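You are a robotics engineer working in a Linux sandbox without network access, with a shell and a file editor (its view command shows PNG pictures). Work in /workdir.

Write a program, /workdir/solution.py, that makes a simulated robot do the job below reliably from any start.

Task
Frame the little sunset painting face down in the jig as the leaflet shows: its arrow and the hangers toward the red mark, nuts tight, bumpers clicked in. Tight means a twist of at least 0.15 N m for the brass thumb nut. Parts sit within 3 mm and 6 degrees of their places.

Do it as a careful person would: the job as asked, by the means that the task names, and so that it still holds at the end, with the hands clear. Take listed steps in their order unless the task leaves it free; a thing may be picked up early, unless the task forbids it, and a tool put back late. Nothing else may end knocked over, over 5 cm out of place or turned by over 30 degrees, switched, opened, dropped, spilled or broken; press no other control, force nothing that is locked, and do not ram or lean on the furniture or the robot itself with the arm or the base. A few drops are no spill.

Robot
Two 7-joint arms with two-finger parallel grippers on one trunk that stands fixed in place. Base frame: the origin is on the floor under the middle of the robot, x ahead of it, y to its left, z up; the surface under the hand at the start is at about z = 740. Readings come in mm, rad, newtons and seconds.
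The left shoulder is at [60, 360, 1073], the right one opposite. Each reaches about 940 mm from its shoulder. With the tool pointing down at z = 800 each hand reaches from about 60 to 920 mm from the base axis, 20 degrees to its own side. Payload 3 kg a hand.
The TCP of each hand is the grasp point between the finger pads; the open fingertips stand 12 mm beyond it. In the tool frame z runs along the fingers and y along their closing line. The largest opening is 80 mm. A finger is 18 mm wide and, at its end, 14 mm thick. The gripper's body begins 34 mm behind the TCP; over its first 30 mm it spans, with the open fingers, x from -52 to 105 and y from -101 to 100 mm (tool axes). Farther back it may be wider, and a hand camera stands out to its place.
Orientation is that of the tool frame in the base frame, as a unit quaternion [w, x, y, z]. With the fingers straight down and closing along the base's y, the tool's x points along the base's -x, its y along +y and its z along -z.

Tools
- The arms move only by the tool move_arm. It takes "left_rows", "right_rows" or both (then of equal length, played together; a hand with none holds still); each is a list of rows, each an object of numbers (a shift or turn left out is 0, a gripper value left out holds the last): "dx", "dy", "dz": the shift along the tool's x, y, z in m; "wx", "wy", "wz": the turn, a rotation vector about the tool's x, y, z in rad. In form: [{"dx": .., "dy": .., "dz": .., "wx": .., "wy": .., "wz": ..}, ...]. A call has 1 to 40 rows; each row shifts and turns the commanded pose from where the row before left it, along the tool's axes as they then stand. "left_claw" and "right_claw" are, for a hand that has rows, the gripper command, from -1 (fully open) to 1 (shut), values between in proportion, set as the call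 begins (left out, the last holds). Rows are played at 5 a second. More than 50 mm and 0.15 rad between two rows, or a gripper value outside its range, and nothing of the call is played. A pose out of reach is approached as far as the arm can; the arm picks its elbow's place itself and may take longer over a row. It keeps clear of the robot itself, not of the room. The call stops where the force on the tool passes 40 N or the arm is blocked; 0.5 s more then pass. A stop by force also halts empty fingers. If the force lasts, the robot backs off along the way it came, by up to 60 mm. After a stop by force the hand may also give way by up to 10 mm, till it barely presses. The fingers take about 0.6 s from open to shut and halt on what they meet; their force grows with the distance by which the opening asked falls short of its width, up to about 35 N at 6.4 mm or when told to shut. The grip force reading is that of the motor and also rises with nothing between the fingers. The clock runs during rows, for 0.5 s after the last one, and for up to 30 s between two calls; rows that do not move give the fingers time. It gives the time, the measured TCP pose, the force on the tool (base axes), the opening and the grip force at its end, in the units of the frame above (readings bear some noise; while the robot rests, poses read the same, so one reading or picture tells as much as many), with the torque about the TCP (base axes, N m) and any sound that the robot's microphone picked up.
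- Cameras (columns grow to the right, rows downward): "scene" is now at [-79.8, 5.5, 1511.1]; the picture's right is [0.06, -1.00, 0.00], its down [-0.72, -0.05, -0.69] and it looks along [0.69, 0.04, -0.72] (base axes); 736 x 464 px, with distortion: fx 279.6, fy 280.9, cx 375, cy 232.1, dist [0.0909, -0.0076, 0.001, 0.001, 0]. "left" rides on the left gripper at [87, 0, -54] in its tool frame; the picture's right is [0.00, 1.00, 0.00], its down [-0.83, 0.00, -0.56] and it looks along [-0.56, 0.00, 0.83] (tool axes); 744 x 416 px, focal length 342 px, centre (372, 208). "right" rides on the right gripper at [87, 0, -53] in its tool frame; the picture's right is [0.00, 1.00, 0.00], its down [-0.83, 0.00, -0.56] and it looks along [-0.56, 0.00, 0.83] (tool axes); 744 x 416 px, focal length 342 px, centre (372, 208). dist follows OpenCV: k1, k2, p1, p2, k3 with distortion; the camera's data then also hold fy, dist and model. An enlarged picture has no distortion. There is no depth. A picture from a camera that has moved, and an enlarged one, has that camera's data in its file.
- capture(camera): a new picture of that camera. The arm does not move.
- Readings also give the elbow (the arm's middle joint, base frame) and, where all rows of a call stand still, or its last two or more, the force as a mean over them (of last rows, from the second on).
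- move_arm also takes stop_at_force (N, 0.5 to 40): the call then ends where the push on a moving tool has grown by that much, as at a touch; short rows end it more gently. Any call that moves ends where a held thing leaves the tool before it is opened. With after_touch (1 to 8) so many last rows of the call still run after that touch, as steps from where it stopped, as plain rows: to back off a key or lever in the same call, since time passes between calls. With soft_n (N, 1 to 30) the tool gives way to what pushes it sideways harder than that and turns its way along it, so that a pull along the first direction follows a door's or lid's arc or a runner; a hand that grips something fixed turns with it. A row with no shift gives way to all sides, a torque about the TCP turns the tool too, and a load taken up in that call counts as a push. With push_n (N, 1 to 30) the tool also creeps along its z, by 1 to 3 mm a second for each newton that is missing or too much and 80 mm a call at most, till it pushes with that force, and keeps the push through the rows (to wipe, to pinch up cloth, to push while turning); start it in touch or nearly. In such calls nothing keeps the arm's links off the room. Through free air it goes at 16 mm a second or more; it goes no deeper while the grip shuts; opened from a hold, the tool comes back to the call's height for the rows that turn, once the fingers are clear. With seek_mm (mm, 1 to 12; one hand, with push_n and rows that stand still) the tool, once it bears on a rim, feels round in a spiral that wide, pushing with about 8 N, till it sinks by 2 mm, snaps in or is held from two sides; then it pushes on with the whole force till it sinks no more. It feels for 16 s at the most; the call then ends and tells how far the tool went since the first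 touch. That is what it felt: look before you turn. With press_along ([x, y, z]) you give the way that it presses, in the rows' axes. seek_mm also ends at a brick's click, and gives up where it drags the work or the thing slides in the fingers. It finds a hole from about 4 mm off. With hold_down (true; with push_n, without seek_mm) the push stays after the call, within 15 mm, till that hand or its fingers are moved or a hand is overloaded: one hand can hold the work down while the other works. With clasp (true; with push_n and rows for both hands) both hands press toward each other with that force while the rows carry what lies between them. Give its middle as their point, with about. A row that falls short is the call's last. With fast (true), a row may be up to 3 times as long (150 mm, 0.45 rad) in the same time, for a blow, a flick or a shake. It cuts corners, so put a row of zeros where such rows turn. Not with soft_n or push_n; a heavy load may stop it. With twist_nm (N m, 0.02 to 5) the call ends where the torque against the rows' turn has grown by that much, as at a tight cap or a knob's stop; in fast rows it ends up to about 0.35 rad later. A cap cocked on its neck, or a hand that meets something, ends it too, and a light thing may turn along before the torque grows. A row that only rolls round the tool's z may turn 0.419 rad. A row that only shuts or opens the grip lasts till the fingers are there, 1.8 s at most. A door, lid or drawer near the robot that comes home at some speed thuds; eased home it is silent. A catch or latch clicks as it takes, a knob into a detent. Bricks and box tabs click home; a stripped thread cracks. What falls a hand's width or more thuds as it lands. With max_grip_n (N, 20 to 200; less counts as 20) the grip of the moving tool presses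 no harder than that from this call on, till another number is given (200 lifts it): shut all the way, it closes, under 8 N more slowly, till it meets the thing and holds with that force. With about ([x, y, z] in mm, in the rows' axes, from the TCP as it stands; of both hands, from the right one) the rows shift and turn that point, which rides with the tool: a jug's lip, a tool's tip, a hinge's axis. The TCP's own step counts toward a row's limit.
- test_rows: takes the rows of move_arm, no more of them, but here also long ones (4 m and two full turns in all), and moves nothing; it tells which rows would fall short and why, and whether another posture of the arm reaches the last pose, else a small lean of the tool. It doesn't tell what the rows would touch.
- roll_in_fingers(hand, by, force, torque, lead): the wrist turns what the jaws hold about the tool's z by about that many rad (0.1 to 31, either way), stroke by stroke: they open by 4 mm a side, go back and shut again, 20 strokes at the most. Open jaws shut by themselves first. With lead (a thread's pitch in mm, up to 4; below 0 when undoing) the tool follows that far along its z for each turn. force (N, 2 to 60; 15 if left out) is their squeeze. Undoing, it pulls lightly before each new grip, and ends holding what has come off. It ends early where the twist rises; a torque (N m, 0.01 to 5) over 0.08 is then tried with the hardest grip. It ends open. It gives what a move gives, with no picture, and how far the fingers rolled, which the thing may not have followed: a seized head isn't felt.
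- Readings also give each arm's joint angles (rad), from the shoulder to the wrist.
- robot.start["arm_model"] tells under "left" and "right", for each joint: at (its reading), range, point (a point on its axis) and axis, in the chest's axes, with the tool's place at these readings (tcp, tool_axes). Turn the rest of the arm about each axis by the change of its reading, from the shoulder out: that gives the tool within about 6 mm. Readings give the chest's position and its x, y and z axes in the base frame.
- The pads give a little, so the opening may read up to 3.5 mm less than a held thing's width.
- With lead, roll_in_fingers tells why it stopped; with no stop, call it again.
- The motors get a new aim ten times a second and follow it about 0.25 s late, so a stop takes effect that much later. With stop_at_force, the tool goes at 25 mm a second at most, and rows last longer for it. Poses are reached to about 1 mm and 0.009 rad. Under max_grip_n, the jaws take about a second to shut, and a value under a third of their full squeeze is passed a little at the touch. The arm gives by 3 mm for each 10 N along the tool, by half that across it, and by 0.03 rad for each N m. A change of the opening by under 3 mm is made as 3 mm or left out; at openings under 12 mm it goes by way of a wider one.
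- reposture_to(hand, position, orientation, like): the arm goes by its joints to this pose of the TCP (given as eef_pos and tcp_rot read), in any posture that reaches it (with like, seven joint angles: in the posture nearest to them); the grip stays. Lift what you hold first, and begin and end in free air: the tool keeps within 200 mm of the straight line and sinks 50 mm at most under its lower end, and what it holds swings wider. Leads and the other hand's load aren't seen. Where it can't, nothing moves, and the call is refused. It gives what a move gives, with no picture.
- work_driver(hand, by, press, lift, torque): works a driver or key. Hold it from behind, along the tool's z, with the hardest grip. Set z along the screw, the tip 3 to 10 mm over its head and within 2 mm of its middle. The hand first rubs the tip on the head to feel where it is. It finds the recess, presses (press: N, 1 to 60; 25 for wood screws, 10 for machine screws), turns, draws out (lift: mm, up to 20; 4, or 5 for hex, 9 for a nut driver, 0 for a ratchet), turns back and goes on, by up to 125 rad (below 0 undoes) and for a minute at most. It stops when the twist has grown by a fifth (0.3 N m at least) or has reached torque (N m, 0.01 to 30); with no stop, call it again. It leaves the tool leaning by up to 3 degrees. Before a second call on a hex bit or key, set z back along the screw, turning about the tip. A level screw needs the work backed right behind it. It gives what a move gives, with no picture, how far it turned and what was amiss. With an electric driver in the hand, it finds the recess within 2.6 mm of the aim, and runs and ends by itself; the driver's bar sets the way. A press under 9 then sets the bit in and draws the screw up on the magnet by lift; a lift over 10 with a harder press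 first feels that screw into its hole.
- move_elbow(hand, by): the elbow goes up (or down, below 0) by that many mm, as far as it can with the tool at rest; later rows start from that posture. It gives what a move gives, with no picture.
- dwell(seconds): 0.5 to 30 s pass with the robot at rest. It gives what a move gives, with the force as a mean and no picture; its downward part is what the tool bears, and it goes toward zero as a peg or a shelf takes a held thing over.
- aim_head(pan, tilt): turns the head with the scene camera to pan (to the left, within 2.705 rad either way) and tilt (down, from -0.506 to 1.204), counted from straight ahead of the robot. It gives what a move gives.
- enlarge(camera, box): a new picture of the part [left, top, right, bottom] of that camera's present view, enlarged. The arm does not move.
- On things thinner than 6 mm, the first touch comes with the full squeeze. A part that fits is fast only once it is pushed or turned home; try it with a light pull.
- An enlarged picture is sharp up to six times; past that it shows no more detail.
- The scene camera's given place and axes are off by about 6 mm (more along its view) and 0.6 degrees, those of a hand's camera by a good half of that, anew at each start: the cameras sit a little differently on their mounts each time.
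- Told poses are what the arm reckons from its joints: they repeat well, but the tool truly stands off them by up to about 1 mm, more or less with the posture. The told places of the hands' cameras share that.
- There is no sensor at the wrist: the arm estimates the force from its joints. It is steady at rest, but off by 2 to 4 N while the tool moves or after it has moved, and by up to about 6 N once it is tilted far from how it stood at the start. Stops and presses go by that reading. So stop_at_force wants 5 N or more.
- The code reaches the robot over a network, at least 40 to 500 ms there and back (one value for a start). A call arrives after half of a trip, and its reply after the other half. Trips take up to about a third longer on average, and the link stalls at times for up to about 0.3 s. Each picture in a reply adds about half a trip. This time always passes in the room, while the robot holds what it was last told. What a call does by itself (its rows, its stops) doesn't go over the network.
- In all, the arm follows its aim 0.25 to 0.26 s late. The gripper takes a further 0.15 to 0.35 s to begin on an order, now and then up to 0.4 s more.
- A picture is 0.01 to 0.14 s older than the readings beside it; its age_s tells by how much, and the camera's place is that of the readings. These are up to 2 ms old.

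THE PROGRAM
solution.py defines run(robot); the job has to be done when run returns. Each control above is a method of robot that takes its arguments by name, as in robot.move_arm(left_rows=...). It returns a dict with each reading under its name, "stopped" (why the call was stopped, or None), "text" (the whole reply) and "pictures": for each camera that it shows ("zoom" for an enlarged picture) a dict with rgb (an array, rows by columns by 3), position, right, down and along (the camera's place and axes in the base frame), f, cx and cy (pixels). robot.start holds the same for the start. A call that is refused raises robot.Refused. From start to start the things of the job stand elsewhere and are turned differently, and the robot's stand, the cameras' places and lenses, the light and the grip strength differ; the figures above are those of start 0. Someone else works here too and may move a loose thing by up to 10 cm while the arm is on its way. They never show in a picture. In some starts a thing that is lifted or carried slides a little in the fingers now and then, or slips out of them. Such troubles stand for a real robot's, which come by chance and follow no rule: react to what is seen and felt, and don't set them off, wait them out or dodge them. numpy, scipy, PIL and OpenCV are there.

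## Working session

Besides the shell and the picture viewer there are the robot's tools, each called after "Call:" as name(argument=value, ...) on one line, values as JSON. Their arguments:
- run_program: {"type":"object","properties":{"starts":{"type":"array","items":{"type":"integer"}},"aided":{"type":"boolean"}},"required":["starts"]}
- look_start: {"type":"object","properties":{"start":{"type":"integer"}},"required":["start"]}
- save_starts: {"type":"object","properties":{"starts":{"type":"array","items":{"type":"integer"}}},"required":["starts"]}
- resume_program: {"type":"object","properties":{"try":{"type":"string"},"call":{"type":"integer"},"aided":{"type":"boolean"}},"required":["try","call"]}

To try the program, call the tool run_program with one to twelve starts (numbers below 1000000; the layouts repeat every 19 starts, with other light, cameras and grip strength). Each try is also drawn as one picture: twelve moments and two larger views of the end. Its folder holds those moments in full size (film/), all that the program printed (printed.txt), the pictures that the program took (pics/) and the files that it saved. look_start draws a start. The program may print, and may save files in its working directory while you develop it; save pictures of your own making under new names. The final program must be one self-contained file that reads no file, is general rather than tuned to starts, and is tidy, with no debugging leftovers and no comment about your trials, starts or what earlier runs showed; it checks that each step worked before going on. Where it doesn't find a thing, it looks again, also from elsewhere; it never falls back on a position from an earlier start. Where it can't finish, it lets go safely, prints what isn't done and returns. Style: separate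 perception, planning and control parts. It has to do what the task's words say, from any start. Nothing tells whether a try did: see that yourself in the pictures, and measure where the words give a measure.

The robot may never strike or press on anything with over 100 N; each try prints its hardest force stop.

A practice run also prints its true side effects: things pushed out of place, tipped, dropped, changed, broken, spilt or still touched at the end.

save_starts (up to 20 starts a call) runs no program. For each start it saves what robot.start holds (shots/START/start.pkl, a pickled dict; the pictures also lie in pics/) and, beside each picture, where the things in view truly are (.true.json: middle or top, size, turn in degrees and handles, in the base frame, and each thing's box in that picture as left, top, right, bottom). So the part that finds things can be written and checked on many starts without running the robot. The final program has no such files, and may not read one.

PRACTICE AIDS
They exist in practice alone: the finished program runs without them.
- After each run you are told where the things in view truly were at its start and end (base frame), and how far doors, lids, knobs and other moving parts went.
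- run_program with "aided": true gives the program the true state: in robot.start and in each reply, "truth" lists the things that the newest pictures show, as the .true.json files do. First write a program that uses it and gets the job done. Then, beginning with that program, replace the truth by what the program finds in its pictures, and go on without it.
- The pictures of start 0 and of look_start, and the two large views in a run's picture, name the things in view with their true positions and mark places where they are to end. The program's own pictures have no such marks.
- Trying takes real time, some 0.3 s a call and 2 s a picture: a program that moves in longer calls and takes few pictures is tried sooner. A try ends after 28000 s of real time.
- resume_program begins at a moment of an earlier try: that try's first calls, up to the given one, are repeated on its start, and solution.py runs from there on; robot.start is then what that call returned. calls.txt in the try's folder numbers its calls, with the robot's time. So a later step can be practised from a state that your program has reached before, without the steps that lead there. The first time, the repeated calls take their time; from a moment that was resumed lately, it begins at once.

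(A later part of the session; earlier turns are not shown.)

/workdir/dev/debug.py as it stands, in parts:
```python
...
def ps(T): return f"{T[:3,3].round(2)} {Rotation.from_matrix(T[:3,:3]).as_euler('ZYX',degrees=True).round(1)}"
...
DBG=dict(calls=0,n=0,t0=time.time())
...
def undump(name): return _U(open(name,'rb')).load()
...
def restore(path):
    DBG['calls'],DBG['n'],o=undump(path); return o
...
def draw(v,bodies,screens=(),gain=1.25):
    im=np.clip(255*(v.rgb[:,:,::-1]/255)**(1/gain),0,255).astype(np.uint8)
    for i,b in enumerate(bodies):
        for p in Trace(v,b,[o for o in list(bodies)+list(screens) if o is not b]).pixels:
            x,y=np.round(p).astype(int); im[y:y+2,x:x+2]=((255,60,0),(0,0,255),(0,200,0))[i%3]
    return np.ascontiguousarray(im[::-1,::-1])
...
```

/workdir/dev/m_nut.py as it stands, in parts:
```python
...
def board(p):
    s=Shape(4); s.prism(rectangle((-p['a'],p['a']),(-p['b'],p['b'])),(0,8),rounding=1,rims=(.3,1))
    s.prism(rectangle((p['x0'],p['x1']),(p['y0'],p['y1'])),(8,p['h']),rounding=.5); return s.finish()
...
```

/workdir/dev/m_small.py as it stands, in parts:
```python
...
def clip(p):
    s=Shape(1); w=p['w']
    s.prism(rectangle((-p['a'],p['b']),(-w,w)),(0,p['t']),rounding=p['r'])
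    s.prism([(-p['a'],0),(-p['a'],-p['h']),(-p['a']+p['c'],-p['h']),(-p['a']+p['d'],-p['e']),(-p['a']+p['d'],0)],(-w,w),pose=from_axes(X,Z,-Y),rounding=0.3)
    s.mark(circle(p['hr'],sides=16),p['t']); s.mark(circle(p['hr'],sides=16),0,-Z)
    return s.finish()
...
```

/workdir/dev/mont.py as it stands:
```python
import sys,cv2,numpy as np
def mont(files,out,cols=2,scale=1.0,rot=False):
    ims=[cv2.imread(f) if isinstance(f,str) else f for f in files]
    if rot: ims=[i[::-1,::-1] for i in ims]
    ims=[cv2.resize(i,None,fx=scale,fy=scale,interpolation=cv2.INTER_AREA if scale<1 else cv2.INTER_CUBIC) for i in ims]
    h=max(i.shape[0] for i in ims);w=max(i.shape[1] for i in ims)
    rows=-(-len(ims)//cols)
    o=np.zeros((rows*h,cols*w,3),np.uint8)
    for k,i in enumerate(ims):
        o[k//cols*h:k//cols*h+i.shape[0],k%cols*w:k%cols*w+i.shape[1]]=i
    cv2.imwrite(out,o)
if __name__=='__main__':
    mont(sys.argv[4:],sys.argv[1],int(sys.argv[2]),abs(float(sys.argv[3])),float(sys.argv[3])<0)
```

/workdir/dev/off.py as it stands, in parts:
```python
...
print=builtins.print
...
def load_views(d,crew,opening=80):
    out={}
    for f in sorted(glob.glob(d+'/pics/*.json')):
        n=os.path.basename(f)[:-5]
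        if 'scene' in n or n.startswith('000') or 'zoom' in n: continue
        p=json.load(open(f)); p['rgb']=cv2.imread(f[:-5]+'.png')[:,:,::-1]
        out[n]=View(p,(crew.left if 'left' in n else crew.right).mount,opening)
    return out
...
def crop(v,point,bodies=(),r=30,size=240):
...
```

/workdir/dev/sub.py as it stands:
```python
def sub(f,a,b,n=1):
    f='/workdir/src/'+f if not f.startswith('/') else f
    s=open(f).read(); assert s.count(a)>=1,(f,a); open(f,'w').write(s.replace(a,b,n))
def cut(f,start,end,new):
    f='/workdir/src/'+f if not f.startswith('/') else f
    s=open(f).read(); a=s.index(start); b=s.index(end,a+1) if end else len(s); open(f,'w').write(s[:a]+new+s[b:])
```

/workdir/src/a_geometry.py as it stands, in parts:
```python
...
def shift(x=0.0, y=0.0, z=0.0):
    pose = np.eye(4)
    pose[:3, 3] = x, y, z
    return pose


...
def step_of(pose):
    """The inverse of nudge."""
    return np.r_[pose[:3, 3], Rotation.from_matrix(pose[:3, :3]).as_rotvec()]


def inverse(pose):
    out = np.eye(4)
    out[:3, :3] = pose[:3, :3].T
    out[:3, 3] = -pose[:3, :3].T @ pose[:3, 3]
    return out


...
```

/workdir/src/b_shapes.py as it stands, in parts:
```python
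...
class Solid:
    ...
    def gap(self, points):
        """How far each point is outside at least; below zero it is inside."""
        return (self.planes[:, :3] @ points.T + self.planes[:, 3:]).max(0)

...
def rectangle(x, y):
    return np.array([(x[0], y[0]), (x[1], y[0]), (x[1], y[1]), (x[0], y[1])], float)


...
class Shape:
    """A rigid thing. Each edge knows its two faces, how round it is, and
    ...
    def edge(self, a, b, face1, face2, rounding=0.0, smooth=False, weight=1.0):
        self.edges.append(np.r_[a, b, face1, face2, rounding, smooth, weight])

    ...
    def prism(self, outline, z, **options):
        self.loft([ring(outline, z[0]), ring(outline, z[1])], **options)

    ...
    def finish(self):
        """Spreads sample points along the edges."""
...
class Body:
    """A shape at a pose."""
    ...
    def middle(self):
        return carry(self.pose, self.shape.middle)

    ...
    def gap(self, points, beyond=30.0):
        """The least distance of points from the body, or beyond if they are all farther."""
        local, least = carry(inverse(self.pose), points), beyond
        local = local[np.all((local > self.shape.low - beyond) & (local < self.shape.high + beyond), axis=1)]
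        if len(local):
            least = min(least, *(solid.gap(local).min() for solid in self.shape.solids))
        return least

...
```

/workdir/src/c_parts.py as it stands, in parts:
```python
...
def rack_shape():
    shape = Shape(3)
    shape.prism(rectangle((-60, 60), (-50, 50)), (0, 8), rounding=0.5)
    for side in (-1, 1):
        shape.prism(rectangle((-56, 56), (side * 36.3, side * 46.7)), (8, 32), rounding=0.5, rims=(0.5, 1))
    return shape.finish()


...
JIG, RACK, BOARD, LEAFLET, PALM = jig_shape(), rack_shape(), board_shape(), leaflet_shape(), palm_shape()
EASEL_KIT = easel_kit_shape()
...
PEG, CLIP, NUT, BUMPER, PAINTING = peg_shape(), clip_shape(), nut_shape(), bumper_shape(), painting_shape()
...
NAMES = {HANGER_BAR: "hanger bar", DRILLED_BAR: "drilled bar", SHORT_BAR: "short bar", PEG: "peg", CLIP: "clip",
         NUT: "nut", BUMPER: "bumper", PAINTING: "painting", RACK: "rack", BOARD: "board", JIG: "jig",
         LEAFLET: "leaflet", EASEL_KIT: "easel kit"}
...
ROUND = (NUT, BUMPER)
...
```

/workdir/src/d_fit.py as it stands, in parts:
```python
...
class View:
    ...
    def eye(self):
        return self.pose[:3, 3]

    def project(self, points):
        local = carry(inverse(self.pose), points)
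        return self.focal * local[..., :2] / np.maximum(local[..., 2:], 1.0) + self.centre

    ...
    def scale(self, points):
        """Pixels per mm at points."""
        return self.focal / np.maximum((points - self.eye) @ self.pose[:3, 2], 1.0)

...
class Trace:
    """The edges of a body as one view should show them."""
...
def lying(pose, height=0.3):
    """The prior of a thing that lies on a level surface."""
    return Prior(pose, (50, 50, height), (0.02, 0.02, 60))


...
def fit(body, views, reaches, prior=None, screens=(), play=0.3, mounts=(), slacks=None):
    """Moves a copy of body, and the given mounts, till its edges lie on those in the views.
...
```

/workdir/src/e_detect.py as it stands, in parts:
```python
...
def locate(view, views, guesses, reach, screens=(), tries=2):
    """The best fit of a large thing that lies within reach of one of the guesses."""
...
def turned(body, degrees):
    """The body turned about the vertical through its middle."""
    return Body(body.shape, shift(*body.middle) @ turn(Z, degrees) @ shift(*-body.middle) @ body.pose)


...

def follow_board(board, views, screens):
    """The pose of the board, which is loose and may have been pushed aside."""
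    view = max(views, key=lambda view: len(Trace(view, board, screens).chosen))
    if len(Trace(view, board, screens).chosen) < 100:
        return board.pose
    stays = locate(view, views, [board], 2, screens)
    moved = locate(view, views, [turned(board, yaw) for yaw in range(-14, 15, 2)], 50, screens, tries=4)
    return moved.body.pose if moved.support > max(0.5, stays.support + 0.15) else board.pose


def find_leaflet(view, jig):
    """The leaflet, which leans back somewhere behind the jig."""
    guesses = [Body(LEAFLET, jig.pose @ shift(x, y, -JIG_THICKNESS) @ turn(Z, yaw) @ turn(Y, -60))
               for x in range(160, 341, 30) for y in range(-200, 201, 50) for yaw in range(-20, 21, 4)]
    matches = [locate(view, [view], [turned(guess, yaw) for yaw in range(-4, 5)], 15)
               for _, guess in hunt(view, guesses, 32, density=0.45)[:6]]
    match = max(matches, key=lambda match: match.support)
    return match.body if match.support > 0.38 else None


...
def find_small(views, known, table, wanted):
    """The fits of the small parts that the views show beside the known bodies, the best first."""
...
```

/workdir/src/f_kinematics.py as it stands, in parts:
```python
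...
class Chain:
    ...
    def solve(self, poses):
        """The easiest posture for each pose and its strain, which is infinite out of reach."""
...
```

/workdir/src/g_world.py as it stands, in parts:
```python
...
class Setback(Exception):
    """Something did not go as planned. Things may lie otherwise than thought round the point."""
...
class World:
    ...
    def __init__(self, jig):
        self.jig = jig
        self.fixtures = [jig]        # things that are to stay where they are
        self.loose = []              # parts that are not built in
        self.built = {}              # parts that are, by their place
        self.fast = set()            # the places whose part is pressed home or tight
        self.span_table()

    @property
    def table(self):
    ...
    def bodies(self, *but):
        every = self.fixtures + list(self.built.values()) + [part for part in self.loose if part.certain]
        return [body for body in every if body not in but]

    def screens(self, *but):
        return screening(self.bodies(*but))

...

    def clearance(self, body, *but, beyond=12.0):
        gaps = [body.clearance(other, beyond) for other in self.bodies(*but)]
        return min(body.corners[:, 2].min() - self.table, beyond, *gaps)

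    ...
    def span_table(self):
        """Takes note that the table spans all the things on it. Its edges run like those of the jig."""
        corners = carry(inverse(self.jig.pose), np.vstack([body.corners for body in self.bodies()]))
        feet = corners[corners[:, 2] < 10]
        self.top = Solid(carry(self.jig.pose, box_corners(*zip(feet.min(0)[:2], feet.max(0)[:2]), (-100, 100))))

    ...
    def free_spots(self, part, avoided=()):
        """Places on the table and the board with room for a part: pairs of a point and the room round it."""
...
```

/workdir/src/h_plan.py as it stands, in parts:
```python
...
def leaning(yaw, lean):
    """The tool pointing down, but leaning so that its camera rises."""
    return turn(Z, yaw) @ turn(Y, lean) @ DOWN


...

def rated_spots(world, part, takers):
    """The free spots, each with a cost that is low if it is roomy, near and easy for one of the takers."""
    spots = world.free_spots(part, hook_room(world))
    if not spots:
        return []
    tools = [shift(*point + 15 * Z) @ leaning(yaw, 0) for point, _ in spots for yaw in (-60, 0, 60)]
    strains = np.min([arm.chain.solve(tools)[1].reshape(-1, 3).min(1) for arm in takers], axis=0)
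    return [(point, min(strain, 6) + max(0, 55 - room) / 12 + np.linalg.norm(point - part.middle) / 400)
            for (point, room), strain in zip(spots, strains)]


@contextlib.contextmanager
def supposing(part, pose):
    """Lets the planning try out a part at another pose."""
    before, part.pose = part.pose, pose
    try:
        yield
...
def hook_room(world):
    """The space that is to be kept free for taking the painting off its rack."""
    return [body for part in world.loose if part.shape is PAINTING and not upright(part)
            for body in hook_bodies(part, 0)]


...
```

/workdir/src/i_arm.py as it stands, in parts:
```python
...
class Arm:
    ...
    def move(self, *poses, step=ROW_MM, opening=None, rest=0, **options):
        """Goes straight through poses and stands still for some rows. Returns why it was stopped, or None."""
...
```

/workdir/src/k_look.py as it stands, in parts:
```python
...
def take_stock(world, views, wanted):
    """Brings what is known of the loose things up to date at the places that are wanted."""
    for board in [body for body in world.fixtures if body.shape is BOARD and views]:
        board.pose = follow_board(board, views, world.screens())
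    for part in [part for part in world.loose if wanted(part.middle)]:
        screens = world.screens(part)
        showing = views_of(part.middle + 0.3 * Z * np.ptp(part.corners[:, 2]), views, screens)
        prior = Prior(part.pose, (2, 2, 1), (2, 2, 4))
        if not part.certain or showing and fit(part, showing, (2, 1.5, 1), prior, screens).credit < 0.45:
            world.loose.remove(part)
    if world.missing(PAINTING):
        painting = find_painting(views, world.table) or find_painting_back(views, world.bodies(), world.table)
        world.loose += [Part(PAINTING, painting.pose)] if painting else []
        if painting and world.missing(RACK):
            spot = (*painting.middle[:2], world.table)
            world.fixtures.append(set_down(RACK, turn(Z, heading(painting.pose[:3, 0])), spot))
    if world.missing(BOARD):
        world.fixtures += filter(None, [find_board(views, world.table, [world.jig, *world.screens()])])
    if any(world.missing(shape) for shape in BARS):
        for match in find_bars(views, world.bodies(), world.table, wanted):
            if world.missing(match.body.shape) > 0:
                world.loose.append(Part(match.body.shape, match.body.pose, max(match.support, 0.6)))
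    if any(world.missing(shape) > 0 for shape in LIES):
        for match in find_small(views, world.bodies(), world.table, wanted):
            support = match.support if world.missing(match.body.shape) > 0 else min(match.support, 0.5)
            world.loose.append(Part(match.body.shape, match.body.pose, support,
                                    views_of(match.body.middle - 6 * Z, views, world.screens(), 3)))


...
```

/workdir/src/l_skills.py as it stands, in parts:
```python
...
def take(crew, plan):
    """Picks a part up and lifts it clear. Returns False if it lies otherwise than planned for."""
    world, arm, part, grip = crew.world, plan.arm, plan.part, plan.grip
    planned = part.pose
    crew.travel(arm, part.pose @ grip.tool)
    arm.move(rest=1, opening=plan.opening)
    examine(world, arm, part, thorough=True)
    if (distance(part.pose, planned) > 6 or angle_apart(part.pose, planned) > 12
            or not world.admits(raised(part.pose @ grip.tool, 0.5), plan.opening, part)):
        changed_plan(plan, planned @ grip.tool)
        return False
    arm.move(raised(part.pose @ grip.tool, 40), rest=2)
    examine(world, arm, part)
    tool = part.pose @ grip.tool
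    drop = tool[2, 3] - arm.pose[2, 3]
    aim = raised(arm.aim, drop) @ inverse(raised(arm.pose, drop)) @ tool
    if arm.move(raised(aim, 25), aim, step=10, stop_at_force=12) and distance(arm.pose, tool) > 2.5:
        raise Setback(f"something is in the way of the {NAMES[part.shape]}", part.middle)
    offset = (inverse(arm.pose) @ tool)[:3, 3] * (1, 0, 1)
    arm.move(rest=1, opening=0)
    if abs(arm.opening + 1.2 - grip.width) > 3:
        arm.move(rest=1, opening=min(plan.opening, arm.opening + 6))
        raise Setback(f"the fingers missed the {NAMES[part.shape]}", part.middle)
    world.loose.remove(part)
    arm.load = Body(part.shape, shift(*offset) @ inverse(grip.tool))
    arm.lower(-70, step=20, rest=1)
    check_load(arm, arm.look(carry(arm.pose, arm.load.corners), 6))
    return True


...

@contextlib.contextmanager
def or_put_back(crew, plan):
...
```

View /tmp/a.png

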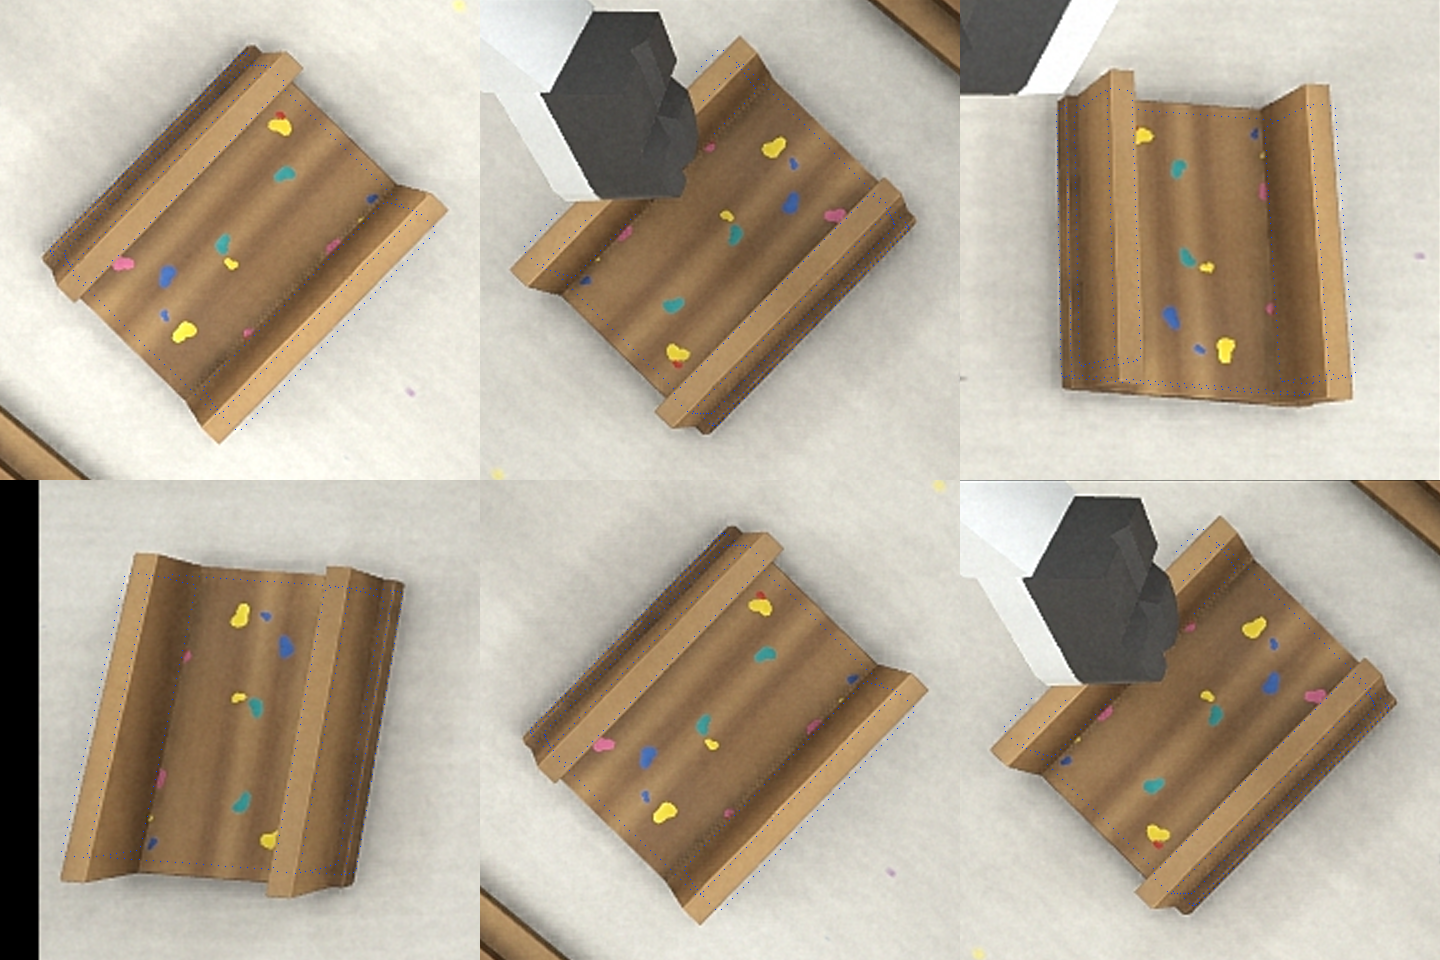

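```bash
cd /workdir; cat > /tmp/t6.py <<'EOF'
exec(open('/workdir/dev/off.py').read())
d='/workdir/runs/053_start159'
crew=restore(d+'/ck_sb2.pkl'); w=crew.world
rack=[b for b in w.fixtures if b.shape is RACK][0]
V=[undump(glob.glob(d+f'/d{n}_rescan.pkl')[0])[0] for n in (186,187,189,190,195,196,199,200)]
def mk(p):
    a,b,h,ra,ri,ro,rh=p
    s=Shape(3); s.prism(rectangle((-a,a),(-b,b)),(0,h),rounding=0.5)
    for side in (-1,1): s.prism(rectangle((-ra,ra),(side*ri,side*ro)),(h,rh),rounding=0.5,rims=(0.5,1))
    return s.finish()
p=np.array([64,49,8,64,35.5,45.5,32.]); pose=rack.pose
def ev(p,pose):
    m=fit(Body(mk(p),pose),V,(3,2,1.5,1),lying(pose,0.02),play=0.5); return m.support,m.body.pose
best,pose=ev(p,pose); print(best)
for step in (2,1,1,0.5):
    for k in range(7):
        for sg in (1,-1):
            while True:
                q=p.copy(); q[k]+=sg*step; s,ps_=ev(q,pose)
                if s>best+0.002: best,pose,p=s,ps_,q
                else: break
    print(step,best,p,(step_of(inverse(rack.pose)@pose)*K),flush=True)
b=Body(mk(p),pose)
ims=[crop(v,rack.middle,[b],r=100,size=480) for v in V[:6]]
cv2.imwrite('/tmp/a.png',np.vstack([np.hstack(ims[:3]),np.hstack(ims[3:])]))
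EOF
time python3 /tmp/t6.py; grep -n "RACK\|46\.7" src/*.py
```

```text
0.5963214226764484
2 0.6502031697212375 [64.  49.   8.  66.  35.5 45.5 32. ] [-0.83  0.3  -0.02  0.32 -0.   -0.04]
1 0.801631493074161 [65.  50.  10.  65.  35.5 45.5 32. ] [ 0.06 -0.06 -0.08  0.43 -0.   -0.01]
1 0.8077187701663138 [65.  50.   9.  65.  35.5 45.5 32. ] [ 0.12 -0.04 -0.09  0.45 -0.01 -0.01]
0.5 0.8211436743073458 [65.  49.5  8.5 65.  35.  45.5 32. ] [ 0.01  0.61 -0.09  0.51 -0.03 -0.03]
src/c_parts.py:109:        shape.prism(rectangle((-56, 56), (side * 36.3, side * 46.7)), (8, 32), rounding=0.5, rims=(0.5, 1))
src/c_parts.py:171:JIG, RACK, BOARD, LEAFLET, PALM = jig_shape(), rack_shape(), board_shape(), leaflet_shape(), palm_shape()
src/c_parts.py:180:         NUT: "nut", BUMPER: "bumper", PAINTING: "painting", RACK: "rack", BOARD: "board", JIG: "jig",
src/e_detect.py:179:    foot = table + RACK.high[2]
src/h_plan.py:390:    pivot, depth, steep, flat = PAINTING_HALF[1] + 46.7, 10.0, 48.0, 26.0
src/k_look.py:69:        if painting and world.missing(RACK):
src/k_look.py:71:            world.fixtures.append(set_down(RACK, turn(Z, heading(painting.pose[:3, 0])), spot))
real	0m7.958s
user	0m7.683s
sys	0m0.118s
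```

View /tmp/a.png

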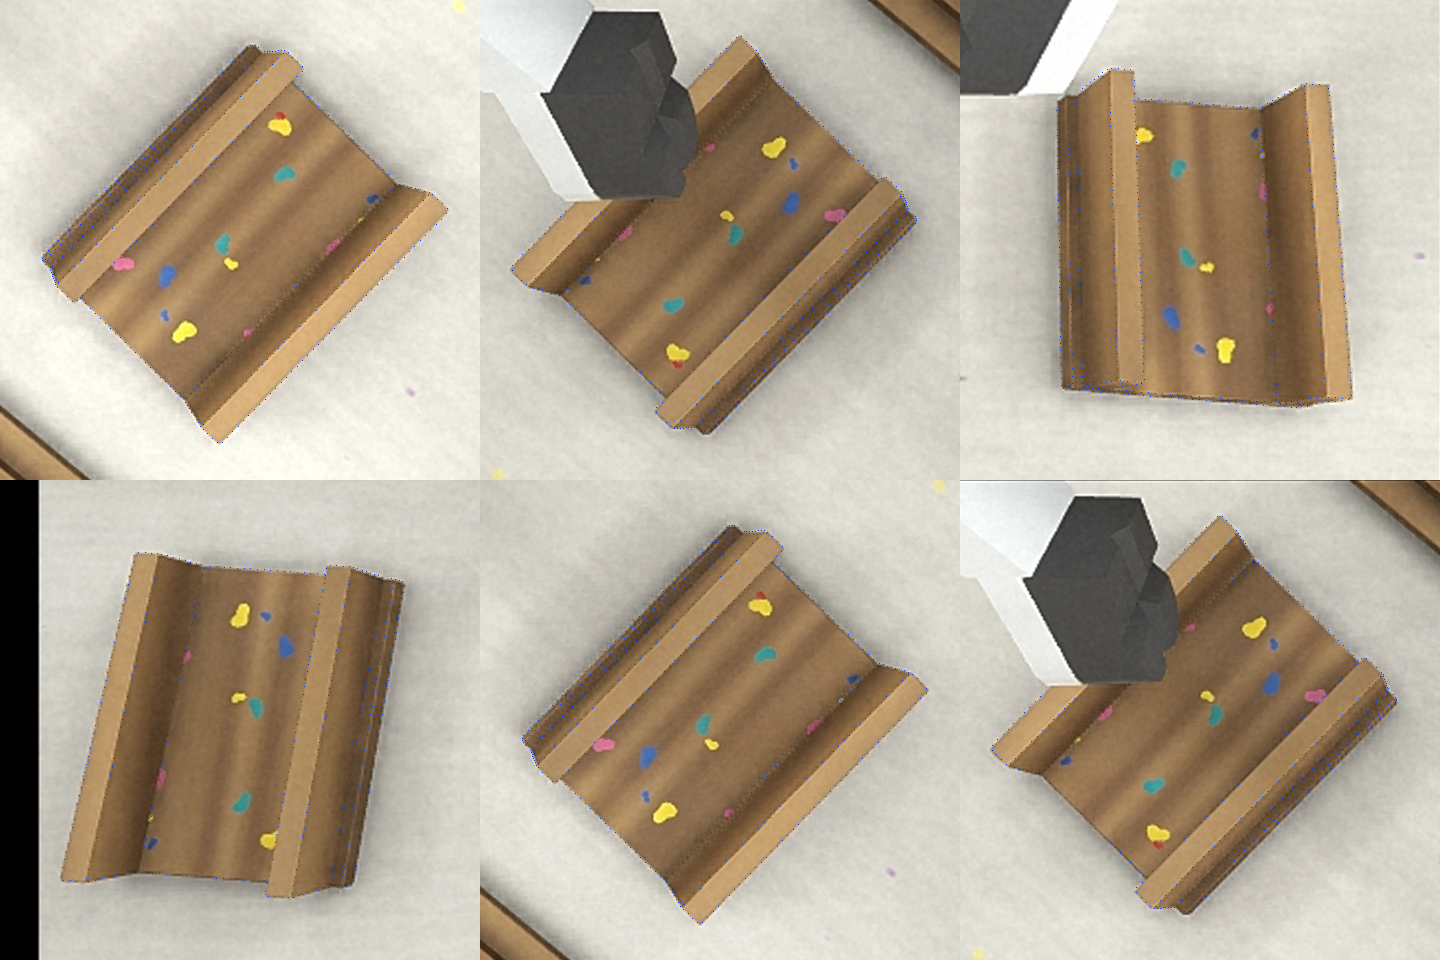

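```bash
cd /workdir; python3 - <<'EOF'
import sys; sys.path.insert(0,'/workdir/dev')
from sub import *
sub('c_parts.py','rectangle((-60, 60), (-50, 50))','rectangle((-65, 65), (-50, 50))')
sub('c_parts.py','rectangle((-56, 56), (side * 36.3, side * 46.7))','rectangle((-65, 65), (side * 35.3, side * 45.5))')
EOF
cat > /tmp/t7.py <<'EOF'
exec(open('/workdir/dev/off.py').read())
for d in sorted(glob.glob('/workdir/runs/04[2345]_*')+glob.glob('/workdir/runs/05[13]_*')):
    if not os.path.exists(d+'/ck_painting.pkl'): continue
    crew=restore(d+'/ck_painting.pkl'); n0=DBG['n']; w=crew.world
    rack=[b for b in w.fixtures if b.shape is RACK][0]
    V=[undump(f)[0] for f in sorted(glob.glob(d+'/d*_rescan.pkl')) if int(os.path.basename(f)[1:4])>n0][:8]
    V=[v for v in V if len(Trace(v,rack).chosen)>200]
    if V:
        m=locate(V[0],V,[rack],6); print(d[-8:],len(V),round(m.support,2),(step_of(inverse(rack.pose)@m.body.pose)*K).round(1),flush=True)
EOF
time python3 /tmp/t7.py
```

```text
_start42 6 0.79 [-0.   1.1 -2.3 -0.1 -0.  -0.2]
_start52 2 0.33 [ 4.3  5.   3.   0.   0.  -1.9]
start121 6 0.76 [-0.1 -0.6 -1.3  0.  -0.  -0. ]
start125 2 0.82 [ 0.1  1.3 -1.7 -0.   0.  -0.1]
start126 2 0.79 [ 0.  -1.3 -1.4  0.  -0.  -0. ]
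start127 2 0.74 [ 0.6 -1.2 -0.6  0.  -0.   0. ]
start128 2 0.25 [ 7.1  3.9  1.4  0.  -0.  -1.2]
start132 6 0.73 [ 0.   0.2 -0.4 -0.  -0.   0. ]
start144 2 0.79 [ 0.1 -0.9 -0.7  0.   0.  -0.1]
start151 2 0.79 [ 1.3 -0.4 -0.4  0.  -0.  -0.1]
start152 2 0.76 [ 0.2 -1.6 -1.7  0.  -0.  -0. ]
start156 2 0.72 [ 0.4  0.3 -1.8 -0.   0.  -0.1]
start159 5 0.78 [ 0.7 -0.  -1.   0.  -0.  -0.1]
start162 2 0.78 [ 1.  -0.5 -1.6  0.  -0.  -0.1]
start164 2 0.74 [ 0.3  0.7 -1.5 -0.  -0.   0. ]
start165 4 0.79 [ 0.9 -0.7 -1.1  0.  -0.  -0. ]
real	0m10.547s
user	0m8.840s
sys	0m1.479s
```

```bash
cd /workdir; cat > /tmp/t7.py <<'EOF'
exec(open('/workdir/dev/off.py').read())
ims=[]
for d in glob.glob('/workdir/runs/043_start52')+glob.glob('/workdir/runs/044_start128'):
    crew=restore(d+'/ck_painting.pkl'); n0=DBG['n']; w=crew.world
    rack=[b for b in w.fixtures if b.shape is RACK][0]
    V=[undump(f)[0] for f in sorted(glob.glob(d+'/d*_rescan.pkl')) if int(os.path.basename(f)[1:4])>n0][:8]
    V=[v for v in V if len(Trace(v,rack).chosen)>200]
    ims+=[crop(v,rack.middle,[rack],r=110,size=370) for v in V]
cv2.imwrite('/tmp/a.png',np.hstack(ims))
EOF
python3 /tmp/t7.py
```

```text
(no output)
```

View /tmp/a.png

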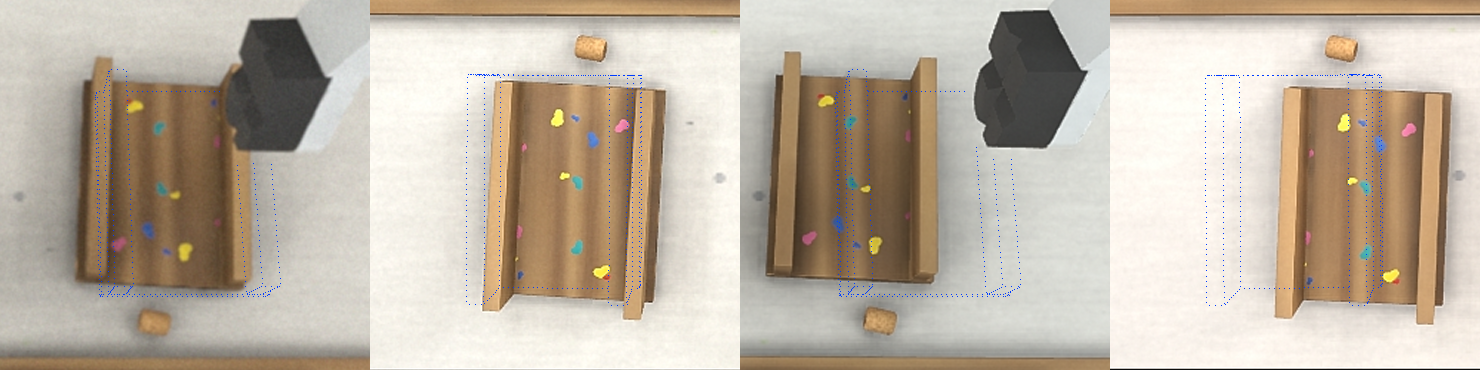

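```bash
cd /workdir; cat > /tmp/t7.py <<'EOF'
exec(open('/workdir/dev/off.py').read())
ims=[]
for d in glob.glob('/workdir/runs/043_start52')+glob.glob('/workdir/runs/044_start128')+glob.glob('/workdir/runs/053_start166'):
    w0=restore(d+'/ck_survey.pkl').world
    rack=[b for b in w0.fixtures if b.shape is RACK][0]; p=[b for b in w0.loose if b.shape is PAINTING][0]
    print(d, ps(rack.pose), ps(p.pose))
    fs=sorted(glob.glob(d+'/d*_sight_painting_painting.pkl'))+sorted(glob.glob(d+'/d*_load_painting.pkl'))[:1]
    for f in fs[-3:]:
        v,bs=undump(f); ims.append(cv2.resize(draw(v,[rack]),(496,277))); print(f[-30:],ps(bs[0].pose))
cv2.imwrite('/tmp/a.png',np.vstack([np.hstack(ims[i:i+3]) for i in range(0,len(ims),3)]))
EOF
python3 /tmp/t7.py; grep -n -B3 -A8 "not where" runs/044_start128/log.txt | cut -c1-150
```

```text
/workdir/runs/043_start52 [ 779.53 -255.34  739.71] [0. 0. 0.] [ 779.53 -255.34  787.36] [  0.  -0. 180.]
start52/d080_load_painting.pkl [ 783.   -237.39  924.07] [ -2.2  -1.2 154.2]
/workdir/runs/044_start128 [ 779.94 -254.87  740.78] [0.2 0.  0. ] [ 779.94 -254.87  788.04] [  0.2   0.  180. ]
74_sight_painting_painting.pkl [ 780.38 -255.33  787.99] [ -0.3   0.  180. ]
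75_sight_painting_painting.pkl [ 780.52 -255.74  787.97] [ -0.2   0.  180. ]
tart128/d076_load_painting.pkl [ 778.48 -234.83  921.79] [  0.9  -0.  153.8]
/workdir/runs/053_start166 [ 780.26 -253.97  739.68] [0.1 0.  0. ] [ 780.26 -253.97  786.69] [  0.1  -0.  180. ]
73_sight_painting_painting.pkl [ 779.99 -253.4   786.74] [  -0.3    0.  -180. ]
74_sight_painting_painting.pkl [ 780.32 -253.4   786.8 ] [  -0.2    0.  -180. ]
tart166/d075_load_painting.pkl [ 779.81 -230.35  920.93] [  0.1  -0.4 153.8]
366-  closed drag 0.0
367-  d222_examine_bumper s=0.00 [ 0.3 -4.2 -0.6  3.6  0.3  0. ]
368-[933 d222] ! [ 712. -165.  748.]
369:Setback: the bumper is not where it was.
370-bu86/1.0 nu50/0.26 bu50/1.0 bu50/1.0 bu50/1.11 bu45/1.0 bu45/1.0 bu45/1.0 bu46/1.8 bu40/1.0 | missing {} ['ji', 'le', 'ea', 'ra', 'bo']
371-[943 d224] DRAG bumper [ 699. -228.  748.] right lean 0 o29
372-  d225_examine_bumper s=0.91 [-0.  -0.1 -0.2 -0.7  0.  -0. ]
373-  feel drag True 0.15 1.2
374-  closed drag 16.2
375-  d226_examine_bumper s=0.93 [  0.2   3.1  -0.5 -15.1   0.9   0. ]
376-[958 d226] bumper [ 716. -150.  748.] right lean 0 w14 -> (array([ 585., -197.,  756.]), 0)
377-  d227_examine_bumper s=0.93 [ 0.7 -0.5  0.3 -0.1 -0.8  0. ]Traceback (most recent call last):
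  File "/tmp/t7.py", line 10, in <module>
    cv2.imwrite('/tmp/a.png',np.vstack([np.hstack(ims[i:i+3]) for i in range(0,len(ims),3)]))
                             ~~~~~~~~~^^^^^^^^^^^^^^^^^^^^^^^^^^^^^^^^^^^^^^^^^^^^^^^^^^^^^^
    return _nx.concatenate(arrs, 0, dtype=dtype, casting=casting)
           ~~~~~~~~~~~~~~~^^^^^^^^^^^^^^^^^^^^^^^^^^^^^^^^^^^^^^^
ValueError: all the input array dimensions except for the concatenation axis must match exactly, but along dimension 1, the array at index 0 has size 1488 and the array at index 2 has size 496
```

View /tmp/a.png

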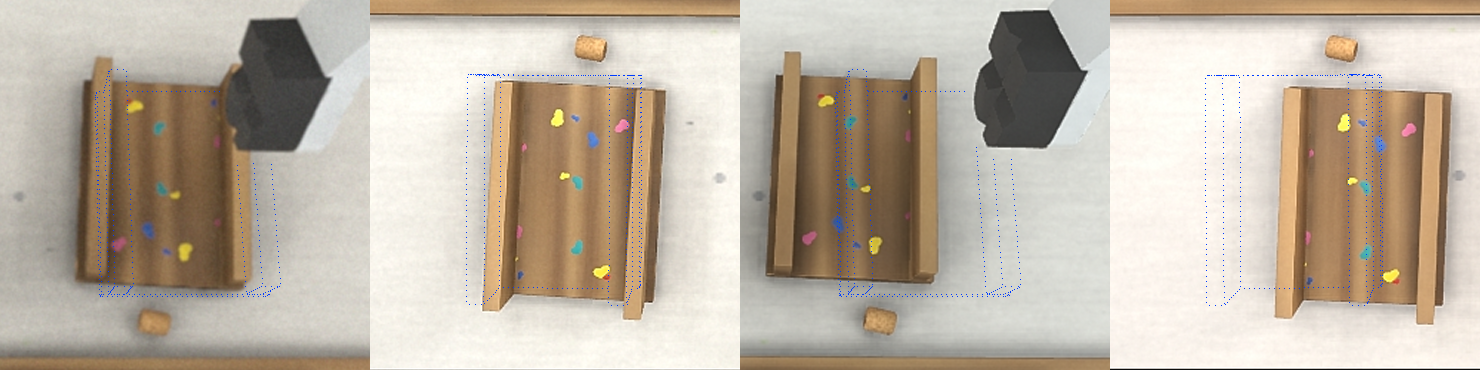

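```bash
cd /workdir; for r in 043_start52 044_start128 051_start147 053_start166; do echo == $r; sed -n '/CHECKPOINT nuts/,$p' runs/$r/log.txt | grep -E "DRAG|drag|Setback|^\[|STOP" | cut -c1-130; done; grep -c DRAG runs/04[2345]_*/log.txt runs/05[13]_*/log.txt | grep -v ":0"
```

```text
== 043_start52
[902 d176] bumper [ 573. -179.  755.] right lean 46 w14 -> (array([ 578., -185.,  758.]), 12)
[920 d180] bumper [ 581. -185.  757.] right lean 0 w14 -> ('bumper', 0)
[949 d187] DRAG bumper [ 695. -241.  747.] right lean 0 o0
  dragged [15.73 76.8  -4.21] [16.26 78.33  0.  ] [ 1.5 -0.4  0.7]
[964 d189] ! [ 710. -164.  747.]
Setback: the bumper is not where it was.
[974 d191] DRAG bumper [ 698. -236.  747.] right lean 0 o27
  dragged [19.29 77.77  1.86] [20.71 77.27  0.  ] [1.3 1.  0.1]
[989 d193] bumper [ 718. -159.  747.] right lean 0 w14 -> (array([ 582., -229.,  755.]), 0)
[1006 d197] bumper [ 581. -229.  755.] right lean 46 w14 -> (array([ 582., -229.,  758.]), 12)
[1023 d201] bumper [ 585. -229.  757.] right lean 0 w14 -> ('bumper', 1)
== 044_start128
[872 d207] bumper [ 574. -179.  756.] right lean 46 w14 -> (array([ 585., -197.,  759.]), 12)
[889 d211] bumper [ 587. -196.  758.] right lean 0 w14 -> ('bumper', 0)
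[918 d220] DRAG bumper [ 695. -241.  748.] right lean 0 o0
  closed drag 0.0
  feel drag False 2.33 8.0
  closed drag 0.0
[933 d222] ! [ 712. -165.  748.]
Setback: the bumper is not where it was.
[943 d224] DRAG bumper [ 699. -228.  748.] right lean 0 o29
  feel drag True 0.15 1.2
  closed drag 16.2
[958 d226] bumper [ 716. -150.  748.] right lean 0 w14 -> (array([ 585., -197.,  756.]), 0)
[975 d230] bumper [ 584. -197.  756.] right lean 46 w14 -> (array([ 585., -197.,  759.]), 12)
[992 d234] bumper [ 587. -196.  758.] right lean 0 w14 -> ('bumper', 1)
== 051_start147
[883 d193] bumper [ 695. -241.  747.] right lean 46 w17 -> (array([ 582., -277.,  758.]), 0)
[902 d197] bumper [ 585. -278.  755.] right lean 46 w14 -> (array([ 582., -277.,  758.]), 12)
[919 d201] bumper [ 584. -277.  756.] right lean 0 w14 -> ('bumper', 0)
[949 d210] bumper [ 574. -179.  755.] right lean 46 w14 -> (array([ 578., -185.,  758.]), 12)
[966 d214] bumper [ 581. -186.  756.] right lean 0 w14 -> ('bumper', 1)
== 053_start166
[906 d193] bumper [ 696. -239.  747.] right lean 46 w17 -> (array([ 586., -284.,  758.]), 0)
[926 d197] bumper [ 587. -283.  754.] right lean 46 w14 -> (array([ 586., -284.,  758.]), 12)
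[944 d201] bumper [ 590. -283.  756.] right lean 0 w14 -> ('bumper', 0)
[973 d210] bumper [ 574. -178.  754.] right lean 46 w14 -> (array([ 586., -196.,  758.]), 12)
[991 d214] bumper [ 588. -197.  756.] right lean 0 w14 -> ('bumper', 1)
runs/042_start42/log.txt:1
runs/042_start43/log.txt:1
runs/042_start46/log.txt:1
runs/043_start51/log.txt:1
runs/043_start52/log.txt:3
runs/043_start53/log.txt:1
runs/043_start54/log.txt:2
runs/044_start122/log.txt:2
runs/044_start123/log.txt:2
runs/044_start125/log.txt:3
runs/044_start126/log.txt:1
runs/044_start127/log.txt:1
runs/044_start128/log.txt:4
runs/044_start129/log.txt:5
runs/045_start134/log.txt:1
runs/045_start138/log.txt:2
runs/045_start141/log.txt:1
runs/045_start142/log.txt:3
runs/051_start144/log.txt:1
runs/051_start147/log.txt:2
runs/051_start148/log.txt:1
runs/051_start149/log.txt:1
runs/051_start152/log.txt:1
runs/051_start153/log.txt:1
runs/053_start146/log.txt:1
runs/053_start157/log.txt:2
runs/053_start160/log.txt:1
runs/053_start161/log.txt:2
runs/053_start165/log.txt:1
runs/053_start166/log.txt:2
```

```bash
cd /workdir; cat > /tmp/t8.py <<'EOF'
exec(open('/workdir/dev/off.py').read())
d='/workdir/runs/053_start166'
crew=restore(d+'/ck_survey.pkl'); w=crew.world
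V=list(load_views(d,crew).values())[:16]
ims=[]
def crop2(v,b,r):
    size=496; c=v.project(b.middle); k=size/(2*r*v.scale(b.middle)); M=np.c_[np.eye(2)*k,size/2-k*c]
    im=cv2.warpAffine(np.ascontiguousarray(v.rgb[:,:,::-1]),M,(size,size),flags=cv2.INTER_CUBIC).clip(0,255).astype(np.uint8)
    for p in Trace(v,b).pixels:
        x,y=np.round(k*(p-c)+size/2).astype(int)
        if 0<=x<size and 0<=y<size: im[y:y+2,x:x+2]=(255,0,0)
    return np.ascontiguousarray(im[::-1,::-1])
for sh,r in ((BOARD,150),(EASEL_KIT,220)):
    b=[b for b in w.fixtures if b.shape is sh][0]
    vs=sorted(V,key=lambda v:-len(Trace(v,b).chosen)*v.scale(b.middle)**0.3)[:3]
    ims+=[crop2(v,b,r) for v in vs]
cv2.imwrite('/tmp/a.png',np.vstack([np.hstack(ims[i:i+3]) for i in range(0,len(ims),3)]))
EOF
python3 /tmp/t8.py
```

```text
(no output)
```

View /tmp/a.png

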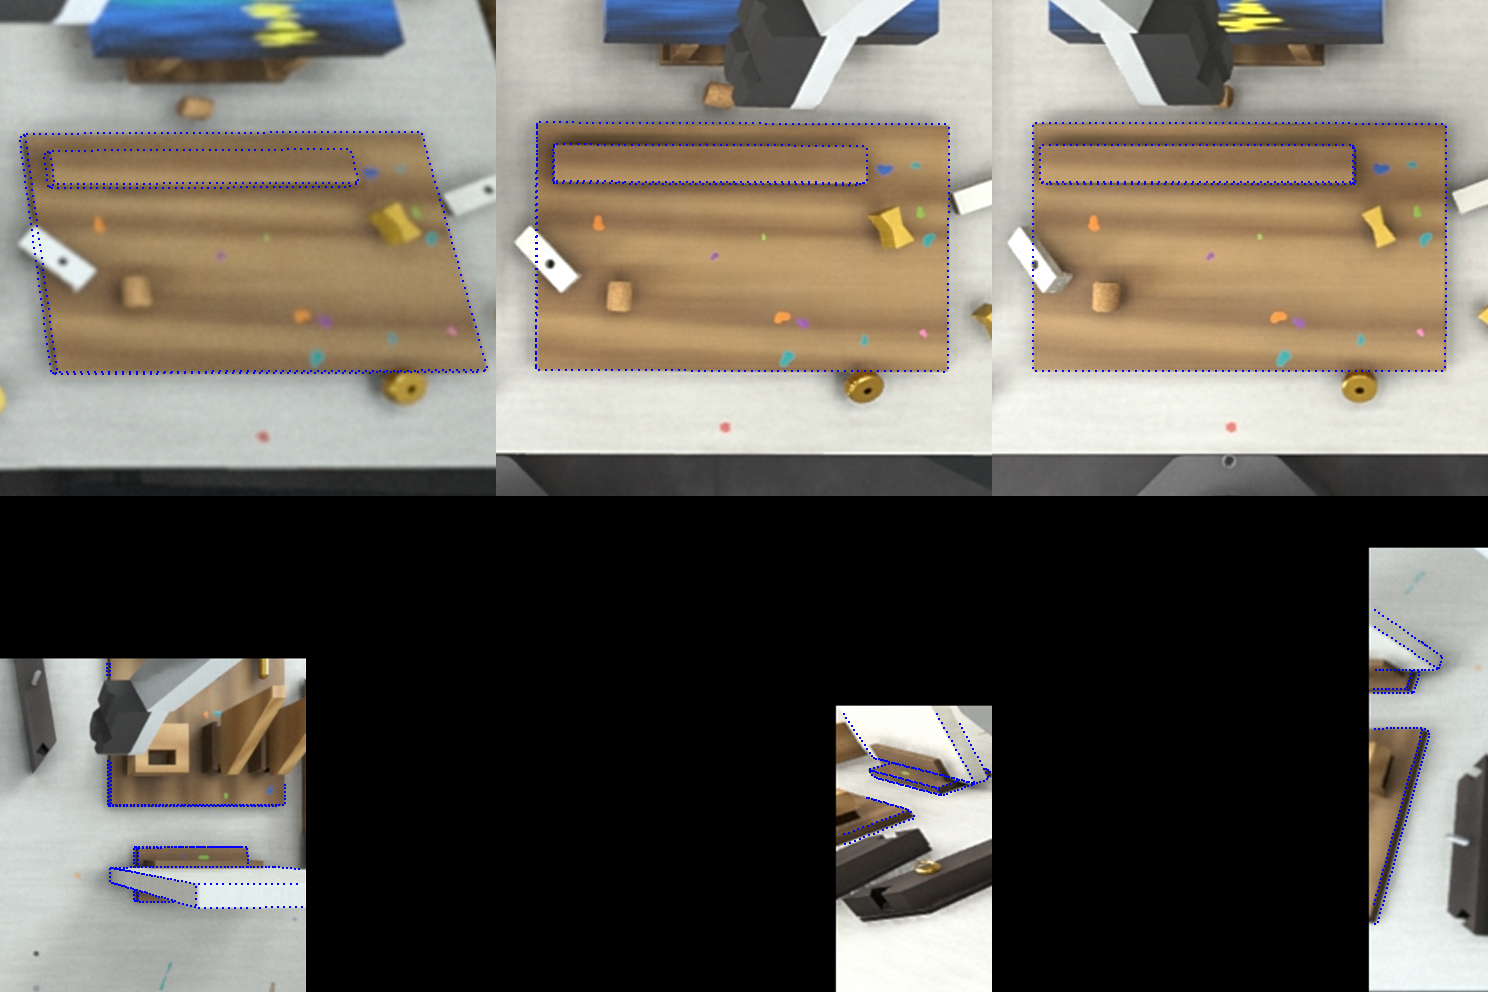

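```bash
cd /workdir; grep -n "def gap" -A14 src/b_shapes.py | head -50; python3 - <<'EOF'
import sys; sys.path.insert(0,'/workdir/dev')
from sub import *
cut('e_detect.py','def follow_board(','def find_leaflet(','''def followed(body, views, screens):
    """The pose of the board or the rack, which are loose and may have been pushed aside."""
    view = max(views, key=lambda view: len(Trace(view, body, screens).chosen))
    if len(Trace(view, body, screens).chosen) < 100:
        return body.pose
    stays = locate(view, views, [body], 2, screens)
    moved = locate(view, views, [turned(body, yaw) for yaw in range(-14, 15, 2)], 50, screens, tries=4)
    return moved.body.pose if moved.support > max(0.5, stays.support + 0.15) else body.pose


''')
sub('k_look.py','''    for board in [body for body in world.fixtures if body.shape is BOARD and views]:
        board.pose = follow_board(board, views, world.screens())
''','''    for body in [body for body in world.fixtures if body.shape in (BOARD, RACK) and views]:
        body.pose = followed(body, views, world.screens(body))
''')
sub('k_look.py','''        for match in find_small(views, world.bodies(), world.table, wanted):
''','''        matches = find_small(views, world.bodies(), world.table, wanted)
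        for match in matches:
            match.support -= world.suspicion(match.body)
        for match in sorted(matches, key=lambda match: -match.merit):
''')
sub('k_look.py','''        world.loose.remove(part)
        raise Setback(f"the {NAMES[part.shape]} is not where it was", part.middle)
''','''        world.refute(part)
        raise Setback(f"the {NAMES[part.shape]} is not where it was", part.middle)
''')
sub('l_skills.py','''        arm.move(rest=1, opening=min(plan.opening, arm.opening + 6))
''','''        arm.move(rest=1, opening=min(plan.opening, arm.opening + 6))
        world.refute(part)
''')
sub('g_world.py','''        self.span_table()

''','''        self.refuted = []            # parts that a closer look or the fingers did not find where they seemed to be
        self.span_table()

''')
sub('g_world.py','''    def clearance(self, body, *but''','''    def refute(self, part):
        self.loose.remove(part)
        self.refuted.append(part)

    def suspicion(self, body):
        """By how much less a part is to be believed in, as its like was refuted at the same spot before."""
        return 0.1 * sum(part.shape is body.shape and math.dist(part.middle[:2], body.middle[:2]) < 20
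                         for part in self.refuted)

    def clearance(self, body, *but''')
sub('g_world.py','(-100, 100))))','(-500, 500))))')
cut('h_plan.py','def rated_spots(','@contextlib','''def rated_spots(world, part, takers):
    """The free spots, each with a cost that is low if it is roomy, near and easy for one of the takers,
    and for a part that can roll, well away from the table's edge."""
    spots = world.free_spots(part, hook_room(world))
    if not spots:
        return []
    points, rooms = map(np.array, zip(*spots))
    tools = [shift(*point + 15 * Z) @ leaning(yaw, 0) for point in points for yaw in (-60, 0, 60)]
    strains = np.min([arm.chain.solve(tools)[1].reshape(-1, 3).min(1) for arm in takers], axis=0)
    costs = np.minimum(strains, 6) + np.maximum(0, 55 - rooms) / 12 + np.linalg.norm(points - part.middle, axis=1) / 400
    if part.shape in ROUND:
        costs += np.maximum(0, 180 + world.top.gap(points)) / 60
    return list(zip(points, costs))


''')
EOF
python3 dev/lint.py
```

```text
15:    def gap(self, points):
16-        """How far each point is outside at least; below zero it is inside."""
17-        return (self.planes[:, :3] @ points.T + self.planes[:, 3:]).max(0)
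18-
19-    def hides(self, points, eye):
20-        """Which points lie behind the solid as seen from eye."""
21-        rays = eye - points
22-        length2 = np.sum(rays * rays, axis=1)
23-        along = np.clip(np.sum((self.middle - points) * rays, axis=1) / length2, 0, 1)
24-        near = np.linalg.norm(points + along[:, None] * rays - self.middle, axis=1) < self.radius
25-        hidden = np.zeros(len(points), bool)
26-        if near.any():
27-            start = points[near] @ self.planes[:, :3].T + self.planes[:, 3] + 0.03
28-            rate = rays[near] @ self.planes[:, :3].T
29-            rate = np.where(np.abs(rate) < 1e-9, 1e-9, rate)
--
188:    def gap(self, points, beyond=30.0):
189-        """The least distance of points from the body, or beyond if they are all farther."""
190-        local, least = carry(inverse(self.pose), points), beyond
191-        local = local[np.all((local > self.shape.low - beyond) & (local < self.shape.high + beyond), axis=1)]
192-        if len(local):
193-            least = min(least, *(solid.gap(local).min() for solid in self.shape.solids))
194-        return least
195-
196-    def clearance(self, other, beyond=30.0):
197-        if np.linalg.norm(self.middle - other.middle) > self.shape.radius + other.shape.radius + beyond:
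198-            return beyond
199-        return min(self.gap(carry(other.pose, other.shape.feelers), beyond),
200-                   other.gap(carry(self.pose, self.shape.feelers), beyond))
201-
202-
undefined []
unused member Arm ROW_MM
unused global io
unused global os
unused global glob
unused global ps
unused member _P persistent_id
unused member _U persistent_load
unused global resume
long fit 35
unused local persistent_id {'s'}
unused local persistent_load {'s'}
unread attr __getstate__ 3050
unread attr __setstate__ 3050
lines 3140 over120 [3036, 3048, 3049, 3054, 3063, 3075, 3083, 3087, 3090, 3091, 3093, 3108, 3124, 3125, 3126, 3134]
3 blanks []
```

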